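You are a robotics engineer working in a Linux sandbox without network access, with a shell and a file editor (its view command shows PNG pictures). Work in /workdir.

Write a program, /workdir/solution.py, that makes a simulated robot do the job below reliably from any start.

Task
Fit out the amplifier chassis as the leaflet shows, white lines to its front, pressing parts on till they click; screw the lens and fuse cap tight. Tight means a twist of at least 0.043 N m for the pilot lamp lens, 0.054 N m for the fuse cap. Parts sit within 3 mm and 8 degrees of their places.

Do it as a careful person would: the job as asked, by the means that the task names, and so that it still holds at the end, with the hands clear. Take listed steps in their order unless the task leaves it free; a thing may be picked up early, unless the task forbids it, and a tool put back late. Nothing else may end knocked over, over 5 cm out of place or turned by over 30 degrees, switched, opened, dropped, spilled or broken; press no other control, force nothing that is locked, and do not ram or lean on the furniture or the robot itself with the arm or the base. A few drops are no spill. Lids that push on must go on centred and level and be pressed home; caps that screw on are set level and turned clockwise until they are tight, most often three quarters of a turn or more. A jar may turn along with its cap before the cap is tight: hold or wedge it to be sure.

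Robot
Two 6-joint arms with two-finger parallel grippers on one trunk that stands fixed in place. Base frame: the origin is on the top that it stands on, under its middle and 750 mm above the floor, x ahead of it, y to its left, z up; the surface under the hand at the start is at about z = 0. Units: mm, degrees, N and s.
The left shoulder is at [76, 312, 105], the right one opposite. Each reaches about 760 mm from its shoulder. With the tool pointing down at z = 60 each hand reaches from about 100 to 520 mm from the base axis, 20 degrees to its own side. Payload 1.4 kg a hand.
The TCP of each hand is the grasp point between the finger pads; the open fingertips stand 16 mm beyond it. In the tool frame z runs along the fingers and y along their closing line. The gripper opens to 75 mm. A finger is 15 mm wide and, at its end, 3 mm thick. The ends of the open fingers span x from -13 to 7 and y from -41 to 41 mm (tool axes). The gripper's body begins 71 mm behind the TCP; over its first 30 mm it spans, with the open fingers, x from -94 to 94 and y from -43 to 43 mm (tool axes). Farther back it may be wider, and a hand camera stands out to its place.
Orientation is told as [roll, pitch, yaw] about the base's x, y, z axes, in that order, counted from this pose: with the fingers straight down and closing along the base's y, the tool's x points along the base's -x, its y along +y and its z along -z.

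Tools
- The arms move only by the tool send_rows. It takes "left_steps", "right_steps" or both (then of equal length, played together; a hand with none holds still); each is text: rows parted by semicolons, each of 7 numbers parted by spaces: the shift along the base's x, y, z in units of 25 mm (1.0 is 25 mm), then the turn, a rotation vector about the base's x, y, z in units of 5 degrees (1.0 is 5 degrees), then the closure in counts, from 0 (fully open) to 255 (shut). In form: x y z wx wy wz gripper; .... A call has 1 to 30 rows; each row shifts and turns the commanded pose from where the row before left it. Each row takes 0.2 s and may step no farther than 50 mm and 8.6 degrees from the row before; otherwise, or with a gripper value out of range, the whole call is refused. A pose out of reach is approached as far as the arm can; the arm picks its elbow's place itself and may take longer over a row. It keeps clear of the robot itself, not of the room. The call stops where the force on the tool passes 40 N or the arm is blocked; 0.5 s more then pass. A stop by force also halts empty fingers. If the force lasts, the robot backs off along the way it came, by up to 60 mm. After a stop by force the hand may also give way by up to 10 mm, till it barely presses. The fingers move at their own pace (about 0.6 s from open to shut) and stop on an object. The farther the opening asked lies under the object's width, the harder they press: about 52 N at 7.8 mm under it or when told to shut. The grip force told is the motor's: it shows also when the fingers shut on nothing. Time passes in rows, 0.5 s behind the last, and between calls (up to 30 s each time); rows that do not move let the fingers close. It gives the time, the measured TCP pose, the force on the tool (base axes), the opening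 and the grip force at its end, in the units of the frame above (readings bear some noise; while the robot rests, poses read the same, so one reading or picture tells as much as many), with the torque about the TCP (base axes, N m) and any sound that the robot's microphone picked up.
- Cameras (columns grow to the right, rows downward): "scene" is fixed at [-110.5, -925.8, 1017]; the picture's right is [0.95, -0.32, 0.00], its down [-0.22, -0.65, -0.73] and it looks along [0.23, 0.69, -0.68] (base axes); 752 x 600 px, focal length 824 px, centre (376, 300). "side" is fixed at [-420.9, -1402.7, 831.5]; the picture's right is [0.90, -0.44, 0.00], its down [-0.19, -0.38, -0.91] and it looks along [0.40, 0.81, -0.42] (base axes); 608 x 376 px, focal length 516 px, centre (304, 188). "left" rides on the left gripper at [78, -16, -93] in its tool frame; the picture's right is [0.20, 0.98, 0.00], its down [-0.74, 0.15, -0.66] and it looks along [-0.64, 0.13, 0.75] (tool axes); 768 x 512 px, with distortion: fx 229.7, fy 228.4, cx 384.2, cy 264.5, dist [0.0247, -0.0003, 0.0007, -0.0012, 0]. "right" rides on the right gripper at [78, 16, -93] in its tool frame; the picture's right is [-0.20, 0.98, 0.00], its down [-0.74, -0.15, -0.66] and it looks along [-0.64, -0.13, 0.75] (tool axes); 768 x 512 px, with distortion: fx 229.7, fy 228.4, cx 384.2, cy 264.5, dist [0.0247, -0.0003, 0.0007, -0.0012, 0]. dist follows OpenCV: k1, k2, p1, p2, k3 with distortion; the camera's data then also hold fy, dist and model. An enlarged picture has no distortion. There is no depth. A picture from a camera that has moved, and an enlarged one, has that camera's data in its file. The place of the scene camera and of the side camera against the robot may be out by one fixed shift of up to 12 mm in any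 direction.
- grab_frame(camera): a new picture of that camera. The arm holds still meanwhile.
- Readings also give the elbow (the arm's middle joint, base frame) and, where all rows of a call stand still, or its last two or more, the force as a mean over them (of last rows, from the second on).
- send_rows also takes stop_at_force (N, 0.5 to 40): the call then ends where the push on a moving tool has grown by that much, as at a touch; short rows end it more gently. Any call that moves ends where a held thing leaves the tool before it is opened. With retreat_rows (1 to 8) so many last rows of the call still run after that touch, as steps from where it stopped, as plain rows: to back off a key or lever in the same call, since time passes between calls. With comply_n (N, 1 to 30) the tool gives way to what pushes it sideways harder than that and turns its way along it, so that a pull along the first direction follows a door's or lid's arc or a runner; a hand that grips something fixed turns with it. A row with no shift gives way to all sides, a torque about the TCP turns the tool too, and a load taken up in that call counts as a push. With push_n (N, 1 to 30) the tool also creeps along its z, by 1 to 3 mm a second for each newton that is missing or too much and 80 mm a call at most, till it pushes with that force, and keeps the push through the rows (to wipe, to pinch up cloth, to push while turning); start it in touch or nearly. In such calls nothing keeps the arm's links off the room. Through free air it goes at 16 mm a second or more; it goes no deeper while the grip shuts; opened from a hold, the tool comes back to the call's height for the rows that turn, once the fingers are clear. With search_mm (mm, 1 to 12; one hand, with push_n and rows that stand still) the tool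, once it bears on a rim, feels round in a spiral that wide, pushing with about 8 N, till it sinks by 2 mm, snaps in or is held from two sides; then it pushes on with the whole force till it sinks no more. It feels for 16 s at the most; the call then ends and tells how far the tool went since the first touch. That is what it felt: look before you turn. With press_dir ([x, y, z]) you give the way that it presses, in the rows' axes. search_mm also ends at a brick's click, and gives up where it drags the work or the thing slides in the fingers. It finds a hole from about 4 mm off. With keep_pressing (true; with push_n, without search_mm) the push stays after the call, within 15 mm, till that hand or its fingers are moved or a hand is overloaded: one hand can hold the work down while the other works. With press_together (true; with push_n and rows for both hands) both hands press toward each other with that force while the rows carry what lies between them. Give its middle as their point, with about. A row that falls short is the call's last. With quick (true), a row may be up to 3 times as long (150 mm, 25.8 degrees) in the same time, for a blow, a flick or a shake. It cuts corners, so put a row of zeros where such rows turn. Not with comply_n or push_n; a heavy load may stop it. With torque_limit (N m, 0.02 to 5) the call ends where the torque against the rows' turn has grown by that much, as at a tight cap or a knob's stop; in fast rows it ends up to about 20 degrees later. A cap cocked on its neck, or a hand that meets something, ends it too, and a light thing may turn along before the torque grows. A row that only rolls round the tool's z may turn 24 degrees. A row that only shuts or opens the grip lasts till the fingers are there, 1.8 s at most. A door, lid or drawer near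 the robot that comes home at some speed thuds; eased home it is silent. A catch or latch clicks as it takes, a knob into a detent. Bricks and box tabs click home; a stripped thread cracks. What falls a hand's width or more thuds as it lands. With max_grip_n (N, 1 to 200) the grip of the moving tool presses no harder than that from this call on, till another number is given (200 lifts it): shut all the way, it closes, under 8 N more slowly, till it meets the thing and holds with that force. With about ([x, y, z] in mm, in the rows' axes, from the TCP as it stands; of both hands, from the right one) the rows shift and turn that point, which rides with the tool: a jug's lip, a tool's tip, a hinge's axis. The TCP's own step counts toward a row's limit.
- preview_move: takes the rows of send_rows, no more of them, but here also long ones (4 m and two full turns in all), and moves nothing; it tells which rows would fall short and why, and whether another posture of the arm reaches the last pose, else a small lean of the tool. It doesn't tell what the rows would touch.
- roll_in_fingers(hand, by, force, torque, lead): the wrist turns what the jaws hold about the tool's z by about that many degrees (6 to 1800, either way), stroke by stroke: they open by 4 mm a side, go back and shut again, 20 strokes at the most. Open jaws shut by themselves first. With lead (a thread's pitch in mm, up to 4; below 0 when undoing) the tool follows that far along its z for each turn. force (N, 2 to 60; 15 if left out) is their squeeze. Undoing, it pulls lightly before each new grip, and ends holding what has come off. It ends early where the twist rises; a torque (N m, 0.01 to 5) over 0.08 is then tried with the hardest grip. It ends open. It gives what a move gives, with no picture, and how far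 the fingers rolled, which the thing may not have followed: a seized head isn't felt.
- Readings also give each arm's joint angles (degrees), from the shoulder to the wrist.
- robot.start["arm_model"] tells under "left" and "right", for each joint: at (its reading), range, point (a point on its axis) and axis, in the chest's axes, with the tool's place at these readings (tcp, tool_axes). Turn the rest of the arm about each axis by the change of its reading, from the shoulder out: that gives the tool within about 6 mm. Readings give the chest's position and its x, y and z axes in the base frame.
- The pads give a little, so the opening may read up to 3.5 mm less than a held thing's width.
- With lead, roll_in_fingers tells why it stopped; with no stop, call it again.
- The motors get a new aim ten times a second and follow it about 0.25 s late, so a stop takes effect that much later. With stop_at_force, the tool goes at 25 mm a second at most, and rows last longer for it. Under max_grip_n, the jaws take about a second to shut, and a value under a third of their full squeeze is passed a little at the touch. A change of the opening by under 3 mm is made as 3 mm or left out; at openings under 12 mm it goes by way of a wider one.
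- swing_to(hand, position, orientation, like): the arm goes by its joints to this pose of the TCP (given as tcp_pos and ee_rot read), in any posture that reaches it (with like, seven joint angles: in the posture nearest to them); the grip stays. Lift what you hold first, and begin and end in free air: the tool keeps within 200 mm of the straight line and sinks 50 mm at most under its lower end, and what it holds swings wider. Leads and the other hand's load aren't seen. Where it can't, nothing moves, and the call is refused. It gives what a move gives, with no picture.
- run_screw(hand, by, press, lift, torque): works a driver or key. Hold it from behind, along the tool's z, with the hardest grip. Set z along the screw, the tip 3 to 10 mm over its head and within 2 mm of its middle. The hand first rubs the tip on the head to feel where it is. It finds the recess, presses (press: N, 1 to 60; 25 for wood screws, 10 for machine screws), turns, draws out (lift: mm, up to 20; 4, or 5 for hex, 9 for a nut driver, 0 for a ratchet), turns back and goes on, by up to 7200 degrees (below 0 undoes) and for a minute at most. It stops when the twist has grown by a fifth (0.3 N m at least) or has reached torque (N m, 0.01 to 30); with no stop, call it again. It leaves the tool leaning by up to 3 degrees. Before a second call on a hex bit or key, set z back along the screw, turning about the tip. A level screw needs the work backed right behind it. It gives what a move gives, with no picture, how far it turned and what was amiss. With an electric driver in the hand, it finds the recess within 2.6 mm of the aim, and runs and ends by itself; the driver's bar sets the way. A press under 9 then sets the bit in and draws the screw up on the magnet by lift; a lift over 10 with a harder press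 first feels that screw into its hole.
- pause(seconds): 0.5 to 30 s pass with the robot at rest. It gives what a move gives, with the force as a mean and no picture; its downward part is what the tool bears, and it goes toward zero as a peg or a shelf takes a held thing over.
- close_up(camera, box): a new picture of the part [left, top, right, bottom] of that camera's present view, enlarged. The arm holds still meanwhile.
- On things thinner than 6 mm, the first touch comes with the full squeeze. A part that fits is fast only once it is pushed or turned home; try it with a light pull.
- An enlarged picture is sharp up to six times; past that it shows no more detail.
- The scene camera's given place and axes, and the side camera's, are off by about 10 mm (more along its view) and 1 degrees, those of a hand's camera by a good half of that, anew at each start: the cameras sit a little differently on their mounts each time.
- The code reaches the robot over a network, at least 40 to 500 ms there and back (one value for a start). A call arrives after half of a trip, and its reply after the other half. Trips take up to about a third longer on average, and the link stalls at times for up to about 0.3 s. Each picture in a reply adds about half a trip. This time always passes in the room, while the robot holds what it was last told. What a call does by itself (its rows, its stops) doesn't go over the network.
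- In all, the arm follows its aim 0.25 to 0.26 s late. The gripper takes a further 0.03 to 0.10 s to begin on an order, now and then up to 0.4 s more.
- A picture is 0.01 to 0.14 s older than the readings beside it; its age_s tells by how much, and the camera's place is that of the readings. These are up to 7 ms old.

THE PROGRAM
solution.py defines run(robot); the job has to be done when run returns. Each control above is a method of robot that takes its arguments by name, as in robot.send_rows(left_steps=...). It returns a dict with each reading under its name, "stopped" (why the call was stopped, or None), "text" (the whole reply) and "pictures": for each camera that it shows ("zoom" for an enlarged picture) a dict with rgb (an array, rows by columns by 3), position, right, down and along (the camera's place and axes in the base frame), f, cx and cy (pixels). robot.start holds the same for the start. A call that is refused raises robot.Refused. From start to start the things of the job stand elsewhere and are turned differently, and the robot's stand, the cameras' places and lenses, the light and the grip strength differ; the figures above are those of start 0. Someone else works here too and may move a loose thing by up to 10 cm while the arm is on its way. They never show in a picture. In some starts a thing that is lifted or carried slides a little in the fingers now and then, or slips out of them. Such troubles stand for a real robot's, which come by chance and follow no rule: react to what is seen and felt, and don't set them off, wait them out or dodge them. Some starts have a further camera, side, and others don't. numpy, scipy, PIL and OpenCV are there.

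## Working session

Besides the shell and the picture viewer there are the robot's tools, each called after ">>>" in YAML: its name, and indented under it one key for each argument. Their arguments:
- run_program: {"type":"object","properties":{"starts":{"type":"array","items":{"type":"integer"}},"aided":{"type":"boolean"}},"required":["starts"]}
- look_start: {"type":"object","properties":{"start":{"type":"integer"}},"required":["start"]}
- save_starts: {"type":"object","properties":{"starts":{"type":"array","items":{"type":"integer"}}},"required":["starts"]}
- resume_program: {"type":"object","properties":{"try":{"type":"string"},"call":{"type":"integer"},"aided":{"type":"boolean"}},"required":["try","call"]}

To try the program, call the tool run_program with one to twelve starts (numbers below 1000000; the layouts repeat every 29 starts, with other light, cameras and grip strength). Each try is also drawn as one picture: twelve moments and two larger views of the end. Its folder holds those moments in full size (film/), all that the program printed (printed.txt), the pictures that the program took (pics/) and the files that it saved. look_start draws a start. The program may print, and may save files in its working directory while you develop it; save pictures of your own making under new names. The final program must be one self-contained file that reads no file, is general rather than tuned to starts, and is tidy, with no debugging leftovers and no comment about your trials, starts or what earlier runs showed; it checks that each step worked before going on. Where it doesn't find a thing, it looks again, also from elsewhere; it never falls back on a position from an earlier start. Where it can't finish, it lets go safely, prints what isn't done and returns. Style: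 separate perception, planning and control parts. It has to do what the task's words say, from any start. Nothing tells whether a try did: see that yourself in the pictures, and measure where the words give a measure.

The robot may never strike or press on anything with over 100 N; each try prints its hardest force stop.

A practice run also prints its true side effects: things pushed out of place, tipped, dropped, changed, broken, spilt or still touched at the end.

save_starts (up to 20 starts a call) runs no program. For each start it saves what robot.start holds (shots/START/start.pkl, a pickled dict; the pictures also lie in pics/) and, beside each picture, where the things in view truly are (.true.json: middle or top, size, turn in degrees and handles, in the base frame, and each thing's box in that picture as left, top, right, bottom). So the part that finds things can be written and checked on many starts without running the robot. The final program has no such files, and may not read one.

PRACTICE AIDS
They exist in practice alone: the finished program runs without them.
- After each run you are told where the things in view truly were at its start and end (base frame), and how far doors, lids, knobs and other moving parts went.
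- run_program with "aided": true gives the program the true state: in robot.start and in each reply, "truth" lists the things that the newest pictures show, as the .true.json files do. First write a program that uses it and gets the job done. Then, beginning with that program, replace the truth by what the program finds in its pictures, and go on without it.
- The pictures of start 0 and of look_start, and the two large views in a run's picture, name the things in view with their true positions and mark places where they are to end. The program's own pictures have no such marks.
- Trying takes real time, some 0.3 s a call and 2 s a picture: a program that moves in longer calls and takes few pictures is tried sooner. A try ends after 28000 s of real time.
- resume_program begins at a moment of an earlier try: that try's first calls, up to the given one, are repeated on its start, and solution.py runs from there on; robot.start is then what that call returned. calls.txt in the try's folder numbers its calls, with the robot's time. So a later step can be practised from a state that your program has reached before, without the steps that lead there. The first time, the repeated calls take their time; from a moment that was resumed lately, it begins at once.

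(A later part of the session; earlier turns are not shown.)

```bash
cd /workdir && ls && wc -l src/*.py exp/*.py
```

```text
b.sh
bak
dev
exp
l.sh
pics
runs
shots
solution.py
src
start0
v
   198 src/a1_geometry.py
   140 src/a2_bench.py
   134 src/a3_parts.py
    72 src/b_view.py
   367 src/c_register.py
   199 src/d_scan.py
   259 src/e_find.py
   173 src/f_paths.py
   269 src/g_moves.py
   189 src/h_arm.py
   175 src/i_cell.py
   323 src/j_job.py
    57 exp/base0.py
    14 exp/base1.py
    52 exp/base2.py
    22 exp/e1.py
    10 exp/e10.py
    37 exp/e11.py
    21 exp/e12.py
    26 exp/e13.py
    53 exp/e14.py
    44 exp/e2.py
    31 exp/e3.py
    40 exp/e4.py
     5 exp/e5.py
    23 exp/e6.py
    19 exp/e7.py
    30 exp/e8.py
    27 exp/e9.py
   137 exp/h.py
   103 exp/prim.py
     1 exp/x1.py
  3250 total
```

```bash
cd /workdir && cat src/a1_geometry.py src/a2_bench.py src/a3_parts.py
```

```text
import functools
import math
import re

import cv2
import numpy as np
from scipy import ndimage
from scipy.spatial.transform import Rotation

# ======================================================================================
# Geometry. Lengths are in mm, angles in degrees; a pose is a 4 x 4 matrix.
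# ======================================================================================

EX, EY, EZ = np.eye(3)
TOOL_DOWN = np.diag([-1.0, 1.0, -1.0])


def vec(*values):
    return np.array(values, float)


def unit(v):
    v = np.asarray(v, float)
    return v / (np.linalg.norm(v, axis=-1, keepdims=True) + 1e-12)


def norm(v):
    return float(np.linalg.norm(v))


def cross(a, b):
    return vec(a[1] * b[2] - a[2] * b[1], a[2] * b[0] - a[0] * b[2], a[0] * b[1] - a[1] * b[0])


def wrap(angle):
    return (angle + 180.0) % 360.0 - 180.0


def heading(v):
    return math.degrees(math.atan2(v[1], v[0]))


def level(angle):
    """The horizontal unit vector with this heading."""
    return vec(math.cos(math.radians(angle)), math.sin(math.radians(angle)), 0.0)


def angle_between(a, b):
    return math.degrees(math.acos(np.clip(unit(a) @ unit(b), -1.0, 1.0)))


def rot(rotation_vector):
    return cv2.Rodrigues(np.radians(np.asarray(rotation_vector, float)))[0]


def rotvec(R):
    return Rotation.from_matrix(R[:3, :3]).as_rotvec(degrees=True)


def align(a, b):
    """The smallest rotation that takes direction a to direction b."""
    axis = cross(unit(a), unit(b))
    return rot(unit(axis) * angle_between(a, b))


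def pose(R=np.eye(3), p=(0.0, 0.0, 0.0)):
    T = np.eye(4)
    T[:3, :3], T[:3, 3] = R, p
    return T


def inv(T):
    return pose(T[:3, :3].T, -T[:3, :3].T @ T[:3, 3])


def apply(T, points):
    return np.asarray(points, float) @ T[:3, :3].T + T[:3, 3]


def shifted(T, shift):
    return pose(T[:3, :3], T[:3, 3] + shift)


def turned(T, rotation_vector, about):
    R = rot(rotation_vector)
    return pose(R @ T[:3, :3], about + R @ (T[:3, 3] - about))


def blend(A, B, share):
    R = rot(share * rotvec(B[:3, :3] @ A[:3, :3].T)) @ A[:3, :3]
    return pose(R, A[:3, 3] + share * (B[:3, 3] - A[:3, 3]))


def pose_gap(A, B):
    """The distance and the angle between two poses."""
    return norm(A[:3, 3] - B[:3, 3]), norm(rotvec(A[:3, :3] @ B[:3, :3].T))


def frame_on_axis(axis, front=EX):
    """A rotation whose z is the axis and whose x lies toward front."""
    z = unit(axis)
    if abs(z @ unit(front)) > 0.99:
        front = EY if abs(z[1]) < 0.9 else EZ
    y = unit(cross(z, front))
    return np.column_stack([cross(y, z), y, z])


# ======================================================================================
# Arm kinematics. The joints are swing, shoulder, elbow, wrist pitch, wrist yaw and roll,
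# all with the right arm's signs and with the wrist yaw counted from straight.
# ======================================================================================


class Kinematics:
    SHOULDER_OUT = 20.0
    UPPER_ARM = 264.0
    FOREARM = 252.24
    FOREARM_BEND = 13.76
    WRIST = 74.0
    INWARD_SWING = 86.0  # farther in, the forearm meets the mast
    HAND = vec(44.0, 0.0, 166.3)
    HAND_WEIGHT_AT = vec(-35.0, 0.0, -95.0)
    STIFFNESS = vec(80, 80, 80, 10, 10, 10)  # N m a radian

    def __init__(self, model, chest):
        self.sign = model["axis"][0][2]
        self.sign_of_side = 1 if model["point"][0][1] > 0 else -1
        self.base = vec(*model["point"][0][:2], 0.0) + vec(0.0, 0.0, chest[2])
        ends = np.array([self.from_reading([r[k] for r in model["range"]]) for k in (0, 1)])
        self.low, self.high = ends.min(0), ends.max(0)
        (self.low if self.sign_of_side > 0 else self.high)[0] = -self.sign_of_side * self.INWARD_SWING

    def from_reading(self, a):
        s = self.sign
        return vec(s * a[0], a[1], a[3], a[4], s * (a[5] - 90.0), s * a[6])

    def chain(self, q):
        """The shoulder, elbow, wrist and hand root as points, and the tool's pose."""
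        out = level(q[0])
        side = vec(-out[1], out[0], 0.0)

        def way(pitch):
            return out * math.sin(math.radians(pitch)) + EZ * math.cos(math.radians(pitch))

        shoulder = self.base + self.SHOULDER_OUT * out
        elbow = shoulder + self.UPPER_ARM * way(q[1])
        wrist = elbow + self.FOREARM * way(q[1] + q[2] - self.FOREARM_BEND)
        z = way(q[1] + q[2] + q[3])
        root = wrist + self.WRIST * z
        R = np.column_stack([cross(side, z), side, z]) @ rot(EX * q[4]) @ rot(EZ * q[5])
        return np.array([shoulder, elbow, wrist, root]), pose(R, root + R @ self.HAND)

    def forward(self, q):
        return self.chain(q)[1]

    def levers(self, q, point):
        """The lever that an upward force at a point of the tool has about each joint."""
        (shoulder, elbow, wrist, root), T = self.chain(q)
        side = level(q[0] + 90.0)
        axes = np.array([EZ, side, side, side, cross(side, unit(root - wrist)), T[:3, 2]])
        arms = apply(T, point) - np.array([shoulder, shoulder, elbow, wrist, root, root])
        return arms[:, 1] * axes[:, 0] - arms[:, 0] * axes[:, 1]

    def loads(self, q):
        """How hard the hand's weight turns each joint, as its lever in units of 100 mm."""
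        return -self.levers(q, self.HAND_WEIGHT_AT) / 100.0

    def pressing(self, q, point, force):
        """The joints to aim for, so that a point of the tool that is stopped at q presses straight down."""
        return q - np.degrees(force * self.levers(q, point) / 1000.0 / self.STIFFNESS)

    def inverse(self, T):
        """The joints for one tool pose or many, whatever their limits; not a number out of reach."""
        x, y, z = np.moveaxis(T[..., :3, 3] - T[..., :3, :3] @ self.HAND - self.base, -1, 0)
        swing = np.arctan2(y, x)
        cos, sin = np.cos(swing)[..., None], np.sin(swing)[..., None]
        out, side, up = T[..., 0, :3] * cos + T[..., 1, :3] * sin, T[..., 1, :3] * cos - T[..., 0, :3] * sin, T[..., 2, :3]
        yaw = -np.arcsin(np.clip(side[..., 2], -1, 1))
        pitch = np.arctan2(out[..., 2], up[..., 2]) % (2 * math.pi)
        r = np.hypot(x, y) - self.WRIST * np.sin(pitch) - self.SHOULDER_OUT
        h = z - self.WRIST * np.cos(pitch)
        a, b = self.UPPER_ARM, self.FOREARM
        c = (r * r + h * h - a * a - b * b) / (2 * a * b)
        bend = np.arccos(np.where(np.abs(c) > 0.99, np.nan, c))
        shoulder = np.arctan2(r, h) - np.arctan2(b * np.sin(bend), a + b * c)
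        elbow = bend + math.radians(self.FOREARM_BEND)
        across = out * np.cos(pitch)[..., None] - up * np.sin(pitch)[..., None]
        roll = np.arctan2(-across[..., 1], across[..., 0])
        return np.degrees(np.stack([swing, shoulder, elbow, pitch - shoulder - elbow, yaw, roll], -1))

    def margin(self, q):
        """How far the joints stay from their limits."""
        return np.nan_to_num(np.minimum(q - self.low, self.high - q).min(-1), nan=-99.0)


def pose_from_reading(position, roll_pitch_yaw):
    R = Rotation.from_euler("xyz", roll_pitch_yaw, degrees=True).as_matrix()
    return pose(R @ TOOL_DOWN, position)


# ======================================================================================
# The workplace. All places are in the bench frame: its origin is on the table under the
# middle of the chassis, x points to the chassis's back, y to its left and z up. Where the
# bench stands against the robot is found anew at each start.
# ======================================================================================

MAT_TOP, CHASSIS_TOP = 9.0, 59.0
MAT = (-125.0, 92.0, -456.0, 456.0)
CHASSIS = (-85.0, 85.0, -200.0, 200.0)
STRIP = (-83.4, -37.6, -197.0, 197.0)
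BIG_RACK, BIG_RACK_TOP = (52.0, 92.0, 228.0, 449.0), 24.6
SMALL_RACK, SMALL_RACK_TOP = (-4.8, 27.2, 232.0, 372.0), 21.2
BIG_HOLES = [vec(72.1, 251.0 + 58.0 * i, BIG_RACK_TOP) for i in range(4)]
SMALL_HOLES = [vec(11.2, 252.0 + 50.0 * i, SMALL_RACK_TOP) for i in range(3)]
FUSE_STAND = vec(-42.4, 247.4, 21.0)
OCTAL_SOCKETS = [vec(51, 140, 73), vec(51, 78, 73), vec(51, 16, 73), vec(-5, -4, 73)]
NOVAL_SOCKETS = [vec(-3, 165, 67.2), vec(-3, 113, 67.2), vec(-3, 61, 67.2)]
SHAFTS = [vec(-59, 165 - 48 * i, 72) for i in range(5)]
PILOT_STUD = vec(-59, -95, 68)
FUSE_HOLDER = vec(-59, -160, 79)


class Solid:
    """A box or, if round, a cylinder along its z; T is the pose of its middle."""

    def __init__(self, T, half, round=False, material="other"):
        self.T, self.half, self.round, self.material = T, vec(*half), round, material


def block(outline, top, bottom=-50.0, material="other"):
    x0, x1, y0, y1 = outline
    middle = ((x0 + x1) / 2, (y0 + y1) / 2, (top + bottom) / 2)
    return Solid(pose(p=middle), ((x1 - x0) / 2, (y1 - y0) / 2, (top - bottom) / 2), False, material)


def rod(a, b, radius):
    return Solid(pose(frame_on_axis(b - a), (a + b) / 2), (radius, radius, norm(b - a) / 2), True)


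def post(top, radius):
    return rod(top * (1, 1, 0), top, radius)


def floors():
    """The table, and the board with the mat on it."""
    return [block((-900, 900, -1200, 1200), 0.0, material="table"), block(MAT, MAT_TOP, material="mat"),
            block(np.add(MAT, (-3, 3, -3, 3)), MAT_TOP - 1.5, material="wood")]


def fixtures():
    solids = [block(CHASSIS, CHASSIS_TOP, material="steel"), block(STRIP, CHASSIS_TOP + 0.3, material="strip"),
              block(BIG_RACK, BIG_RACK_TOP, material="wood"), block(SMALL_RACK, SMALL_RACK_TOP, material="wood"),
              block(FUSE_STAND[[0, 0, 1, 1]] + (-12, 12, -12, 12), FUSE_STAND[2], material="wood"),
              block((14, 72, -100, -40), 110.0), block((5, 80, -192, -110), 128.0),
              post(PILOT_STUD, 6.0), post(FUSE_HOLDER, 6.7)]
    solids += [post(p, 16.3) for p in OCTAL_SOCKETS] + [post(p, 10.6) for p in NOVAL_SOCKETS]
    return solids + [post(p, 3.2) for p in SHAFTS]


def fixture_balls():
    """Balls (x, y, z, radius) that cover the round fixtures, which could be taken for parts."""
    posts = [solid for solid in fixtures() if solid.round]
    return np.array([(*s.T[:2, 3], z, s.half[0] + 1) for s in posts for z in np.linspace(CHASSIS_TOP + 3, 2 * s.half[2], 3)])


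def furniture():
    leaflet = Solid(pose(rot(EY * 20), (150, 0, 0)) @ pose(p=(30, 0, 150)), (30, 210, 170))
    return [leaflet,
            block((141, 190, 395, 475), 40.0, 33.0), block((186, 330, 374, 491), 90.0),  # label printer, its tray
            block((205, 330, 268, 348), 120.0),  # stapler
            block((56, 122, 527, 720), 28.0), block((118, 330, 527, 720), 52.0),  # scale
            block((-74, 40, 544, 700), 80.0),  # carton
            block((100, 215, -402, -227), 42.0), block((215, 330, -402, -227), 70.0),  # calculator
            block((118, 330, -700, -445), 32.0),  # tray
            block((330, 500, -900, 900), 900.0)]  # wall


class Room:
    """A set of solids that tells distances and lines of sight."""

    def __init__(self, solids):
        self.solids = list(solids)
        self.into = np.array([inv(s.T) for s in self.solids])
        self.R = self.into[:, :3, :3].transpose(2, 1, 0).reshape(3, -1)
        self.p = self.into[:, :3, 3].T
        self.half = np.array([s.half for s in self.solids]).T
        self.round = np.array([s.round for s in self.solids])

    def _local(self, points):
        return (points @ self.R).reshape(len(points), 3, -1) + self.p

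    @staticmethod
    def _distance(local, half, round):
        """Signed distances of points, given in their solids' own axes along the second dimension."""
        c = np.abs(local)
        x = np.where(round, np.hypot(c[:, 0], c[:, 1]), c[:, 0]) - half[0]
        y = np.where(round, x, c[:, 1] - half[1])
        z = c[:, 2] - half[2]
        outside = np.maximum(x, 0) ** 2 + np.maximum(y, 0) ** 2 * ~round + np.maximum(z, 0) ** 2
        return np.sqrt(outside) + np.minimum(np.maximum(np.maximum(x, y), z), 0)

    def distances(self, points):
        """The signed distance of each point (rows) from each solid (columns)."""
        return self._distance(self._local(points), self.half, self.round)

    def least_distance(self, poses, groups, enough):
        """For each pose of a body made of groups of balls, its distance from the room, if less than enough."""
        middles = groups[..., :3].mean(1)
        sizes = (np.linalg.norm(groups[..., :3] - middles[:, None], axis=-1) + groups[..., 3]).max(1)
        least = np.full(len(poses), float(enough))
        for first in range(0, len(poses), 200):
            T = poses[first:first + 200]
            rough = self.distances((middles @ T[:, :3, :3].transpose(0, 2, 1) + T[:, None, :3, 3]).reshape(-1, 3))
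            n, group, solid = np.nonzero(rough.reshape(len(T), len(groups), -1) < sizes[:, None] + enough)
            into = self.into[solid] @ T[n]
            local = into[:, :3, :3] @ groups[group, :, :3].transpose(0, 2, 1) + into[:, :3, 3:]
            fine = self._distance(local, self.half[:, solid, None], self.round[solid, None]) - groups[group, :, 3]
            np.minimum.at(least, first + n, fine.min(1))
        return least

    def _entries(self, starts, ways, shrink):
        """Where along each way (rows) it enters each solid (columns), taken as a box; infinite if it does not."""
        a = self._local(starts).astype(np.float32)
        d = (ways @ self.R).reshape(len(ways), 3, -1).astype(np.float32) + 1e-9
        half = np.maximum(self.half - shrink, 0.1).astype(np.float32)
        half[:2] *= np.where(self.round, 0.9, 1.0)
        t0, t1 = (-half - a) / d, (half - a) / d
        enter, leave = np.minimum(t0, t1).max(1), np.maximum(t0, t1).min(1)
        return np.where((enter < leave) & (leave > 0), enter, np.inf)

    def hides(self, eye, points):
        """Whether a solid stands between the eye and each point."""
        return self._entries(points, eye - points, 1.0).min(1) < 1

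    def cast(self, start, ways):
        """Which solid each ray from a point meets first, and how far along its way."""
        entries = np.concatenate([self._entries(start[None], ways[i:i + 2000], 0.0) for i in range(0, len(ways), 2000)])
        return entries.argmin(1), entries.min(1)


# ======================================================================================
# The parts. Each is round about its own z, which starts at its foot; its x points to its
# white line, if it has one.
# ======================================================================================


class Kind:
    """outline: (height, radius, material) corners from the middle of the foot round to the middle of the top.

    glass: the clear bulb's ends and radius.
    line: the white line's stretches, each with two ends as (height, radius), a width and a contrast."""

    def __init__(self, name, count, outline, glass=None, line=()):
        self.name, self.count, self.outline, self.glass, self.line = name, count, outline, glass, line
        self.length = outline[-1][0]
        self.radius = max([r for _, r, _ in outline] + [glass[2] if glass else 0.0])
        self.pins = max([(0.0, 0.0)] + [(h, r) for h, r, material in outline if material == "pins"])

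    def girth(self, heights):
        """The radius that fingers would meet at these heights."""
        steps = [h + 1e-3 * i for i, (h, _, _) in enumerate(self.outline)]
        radii = np.interp(heights, steps, [r for _, r, _ in self.outline], 0, 0)
        if self.glass:
            radii = np.where((heights > self.glass[0]) & (heights < self.glass[1]), self.glass[2], radii)
        return radii


def octal_tube(name, count, base, top):
    outline = [(0, 9.5, "pins"), (12, 9.5, "pins"), (12, 16, base), (32.5, 16, base), (32.5, 8.5, base),
               (36, 8.5, "anode"), (36, 13.1, "mica"), (37, 13.1, "mica"), (37, 8.5, "mica"), (top - 13.4, 8.5, "anode"),
               (top - 8, 8.5, "mica"), (top - 8, 14.2, "mirror"), (top - 4, 12, "mirror"), (top, 0, "mirror")]
    return Kind(name, count, outline, (32.5, top - 8, 14.2), [((15, 16.2), (28, 16.2), 2.6, 1.0)])


def knob(name, count, colour):
    outline = [(0, 3.3, "hole"), (0, 11.7, colour), (2.5, 11.7, colour), (2.5, 9.4, colour), (16.6, 9.4, colour),
               (18.6, 8.5, colour), (18.6, 0, colour)]
    return Kind(name, count, outline, line=[((18.8, 3), (18.8, 8.5), 2.0, 1.0), ((6, 9.6), (16, 9.6), 2.0, 1.0)])


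POWER = octal_tube("power tube", 2, "black", 77)
RECTIFIER = octal_tube("rectifier", 1, "red", 87)
CAPACITOR = Kind("capacitor", 1, [(0, 9.5, "pins"), (12, 9.5, "pins"), (12, 16.2, "black"), (66, 16.2, "blue"),
                                  (66, 14.6, "blue"), (68, 14.6, "metal"), (68, 0, "metal")],
                 line=[((18, 16.3), (61, 16.3), 2.6, 1.3), ((68.2, 6), (68.2, 12), 2.6, 0.15)])
PREAMP = Kind("preamp tube", 3, [(0, 6, "pins"), (7.5, 6, "pins"), (11.5, 6.2, "anode"), (11.5, 9.4, "mica"),
                                 (12.5, 9.4, "mica"), (12.5, 6.2, "mica"), (43, 6.2, "anode"), (48.5, 6.2, "mica"),
                                 (48.5, 10.2, "mirror"), (53, 8.7, "mirror"), (56, 0, "mirror")], (7.5, 48.5, 10.2))
SHIELD = Kind("shield", 3, [(0, 13.1, "black"), (61.5, 13.1, "steel"), (63, 12.9, "metal"),
                            (63, 4.5, "metal"), (63, 0, "hole")])
FUSE = Kind("fuse", 1, [(0, 3.1, "metal"), (7, 3.1, "steel"), (25, 3, "mica"), (32, 3.1, "steel"), (32, 0, "metal")])
LENS = Kind("pilot lamp lens", 1, [(0, 9.6, "mirror"), (8, 9.6, "mirror"), (8, 7.6, "metal"), (12.2, 6.4, "amber"),
                                   (15, 4, "amber"), (15, 0, "amber")])
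CAP = Kind("fuse cap", 1, [(0, 10.4, "black"), (25, 10.4, "black"), (25, 0, "black")])
BLACK_KNOB = knob("black knob", 3, "black")
RED_KNOB = knob("red knob", 2, "red")
KINDS = [POWER, RECTIFIER, CAPACITOR, PREAMP, SHIELD, FUSE, LENS, CAP, BLACK_KNOB, RED_KNOB]


class Part:
    """A part at a pose. line_seen: its x truly points to its white line, rather than to where that is likely."""

    def __init__(self, kind, T, score=0.0):
        self.kind, self.T, self.score = kind, T, score
        self.line_seen, self.line_hidden, self.fitted = False, False, False

    @property
    def axis(self):
        return self.T[:3, 2]

    @property
    def tilt(self):
        return angle_between(self.axis, EZ)

    def at(self, height):
        return self.T[:3, 3] + height * self.axis

    @property
    def middle(self):
        return self.at(self.kind.length / 2)

    def bands(self):
        pins, radius = self.kind.pins
        return [(0.0, pins, radius)] * (pins > 0) + [(pins, self.kind.length, self.kind.radius)]

    def solids(self):
        return [rod(self.at(low), self.at(high), radius) for low, high, radius in self.bands()]

    def balls(self):
        """Balls (x, y, z, radius) that roughly fill the part."""
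        balls = []
        for low, high, radius in self.bands():
            r = min(radius, (high - low) / 2)
            rim = [(radius - r) * self.T[:3, :3] @ level(a) for a in range(0, 360, 60 if r < radius else 360)]
            for z in np.linspace(low + 0.7 * r, high - 0.7 * r, math.ceil((high - low) / (1.2 * r))):
                balls += [(*(self.at(z) + out), r) for out in rim]
        return np.array(balls)


def placed(kind, middle, axis, front=EX, score=0.0):
    return Part(kind, pose(frame_on_axis(axis, front), middle - unit(axis) * kind.length / 2), score)


# ======================================================================================
# The job, in the leaflet's order
# ======================================================================================


class Seat:
    """Where a part goes. The heights are those of the part's foot: clear of everything, on each rim
    that it has to slip past, and home. It is then pressed, screwed (by this lead a turn) or just left."""

    def __init__(self, name, kind, place, clear, rims, home, pressed=False, lead=0.0):
        self.name, self.kind, self.place = name, kind, place * (1, 1, 0)
        self.clear, self.rims, self.home, self.pressed, self.lead = clear, rims, home, pressed, lead

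    def pose(self, height):
        """The part's pose at a height, with its white line to the front."""
        return pose(rot(180 * EZ), self.place + height * EZ)


def leaflet():
    octal = zip(("first power socket", "second power socket", "rectifier socket", "capacitor socket"),
                (POWER, POWER, RECTIFIER, CAPACITOR), OCTAL_SOCKETS)
    knobs = (RED_KNOB, BLACK_KNOB, BLACK_KNOB, BLACK_KNOB, RED_KNOB)
    return ([Seat(name, kind, place, 73, [73], 61, pressed=True) for name, kind, place in octal]
            + [Seat(f"preamp socket {i + 1}", PREAMP, p, 67.2, [67.2], 60, pressed=True) for i, p in enumerate(NOVAL_SOCKETS)]
            + [Seat(f"preamp tube {i + 1}", SHIELD, p, 116, [112, 67.2], 59.5, pressed=True) for i, p in enumerate(NOVAL_SOCKETS)]
            + [Seat("fuse holder", FUSE, FUSE_HOLDER, 79, [79], 61),
               Seat("pilot lamp", LENS, PILOT_STUD, 68, [68], 59.5, lead=1.0),
               Seat("fuse holder", CAP, FUSE_HOLDER, 91, [79], 70.5, lead=1.5)]
            + [Seat(f"shaft {i + 1}", kind, p, 72, [72], 61, pressed=True) for i, (kind, p) in enumerate(zip(knobs, SHAFTS))])
```

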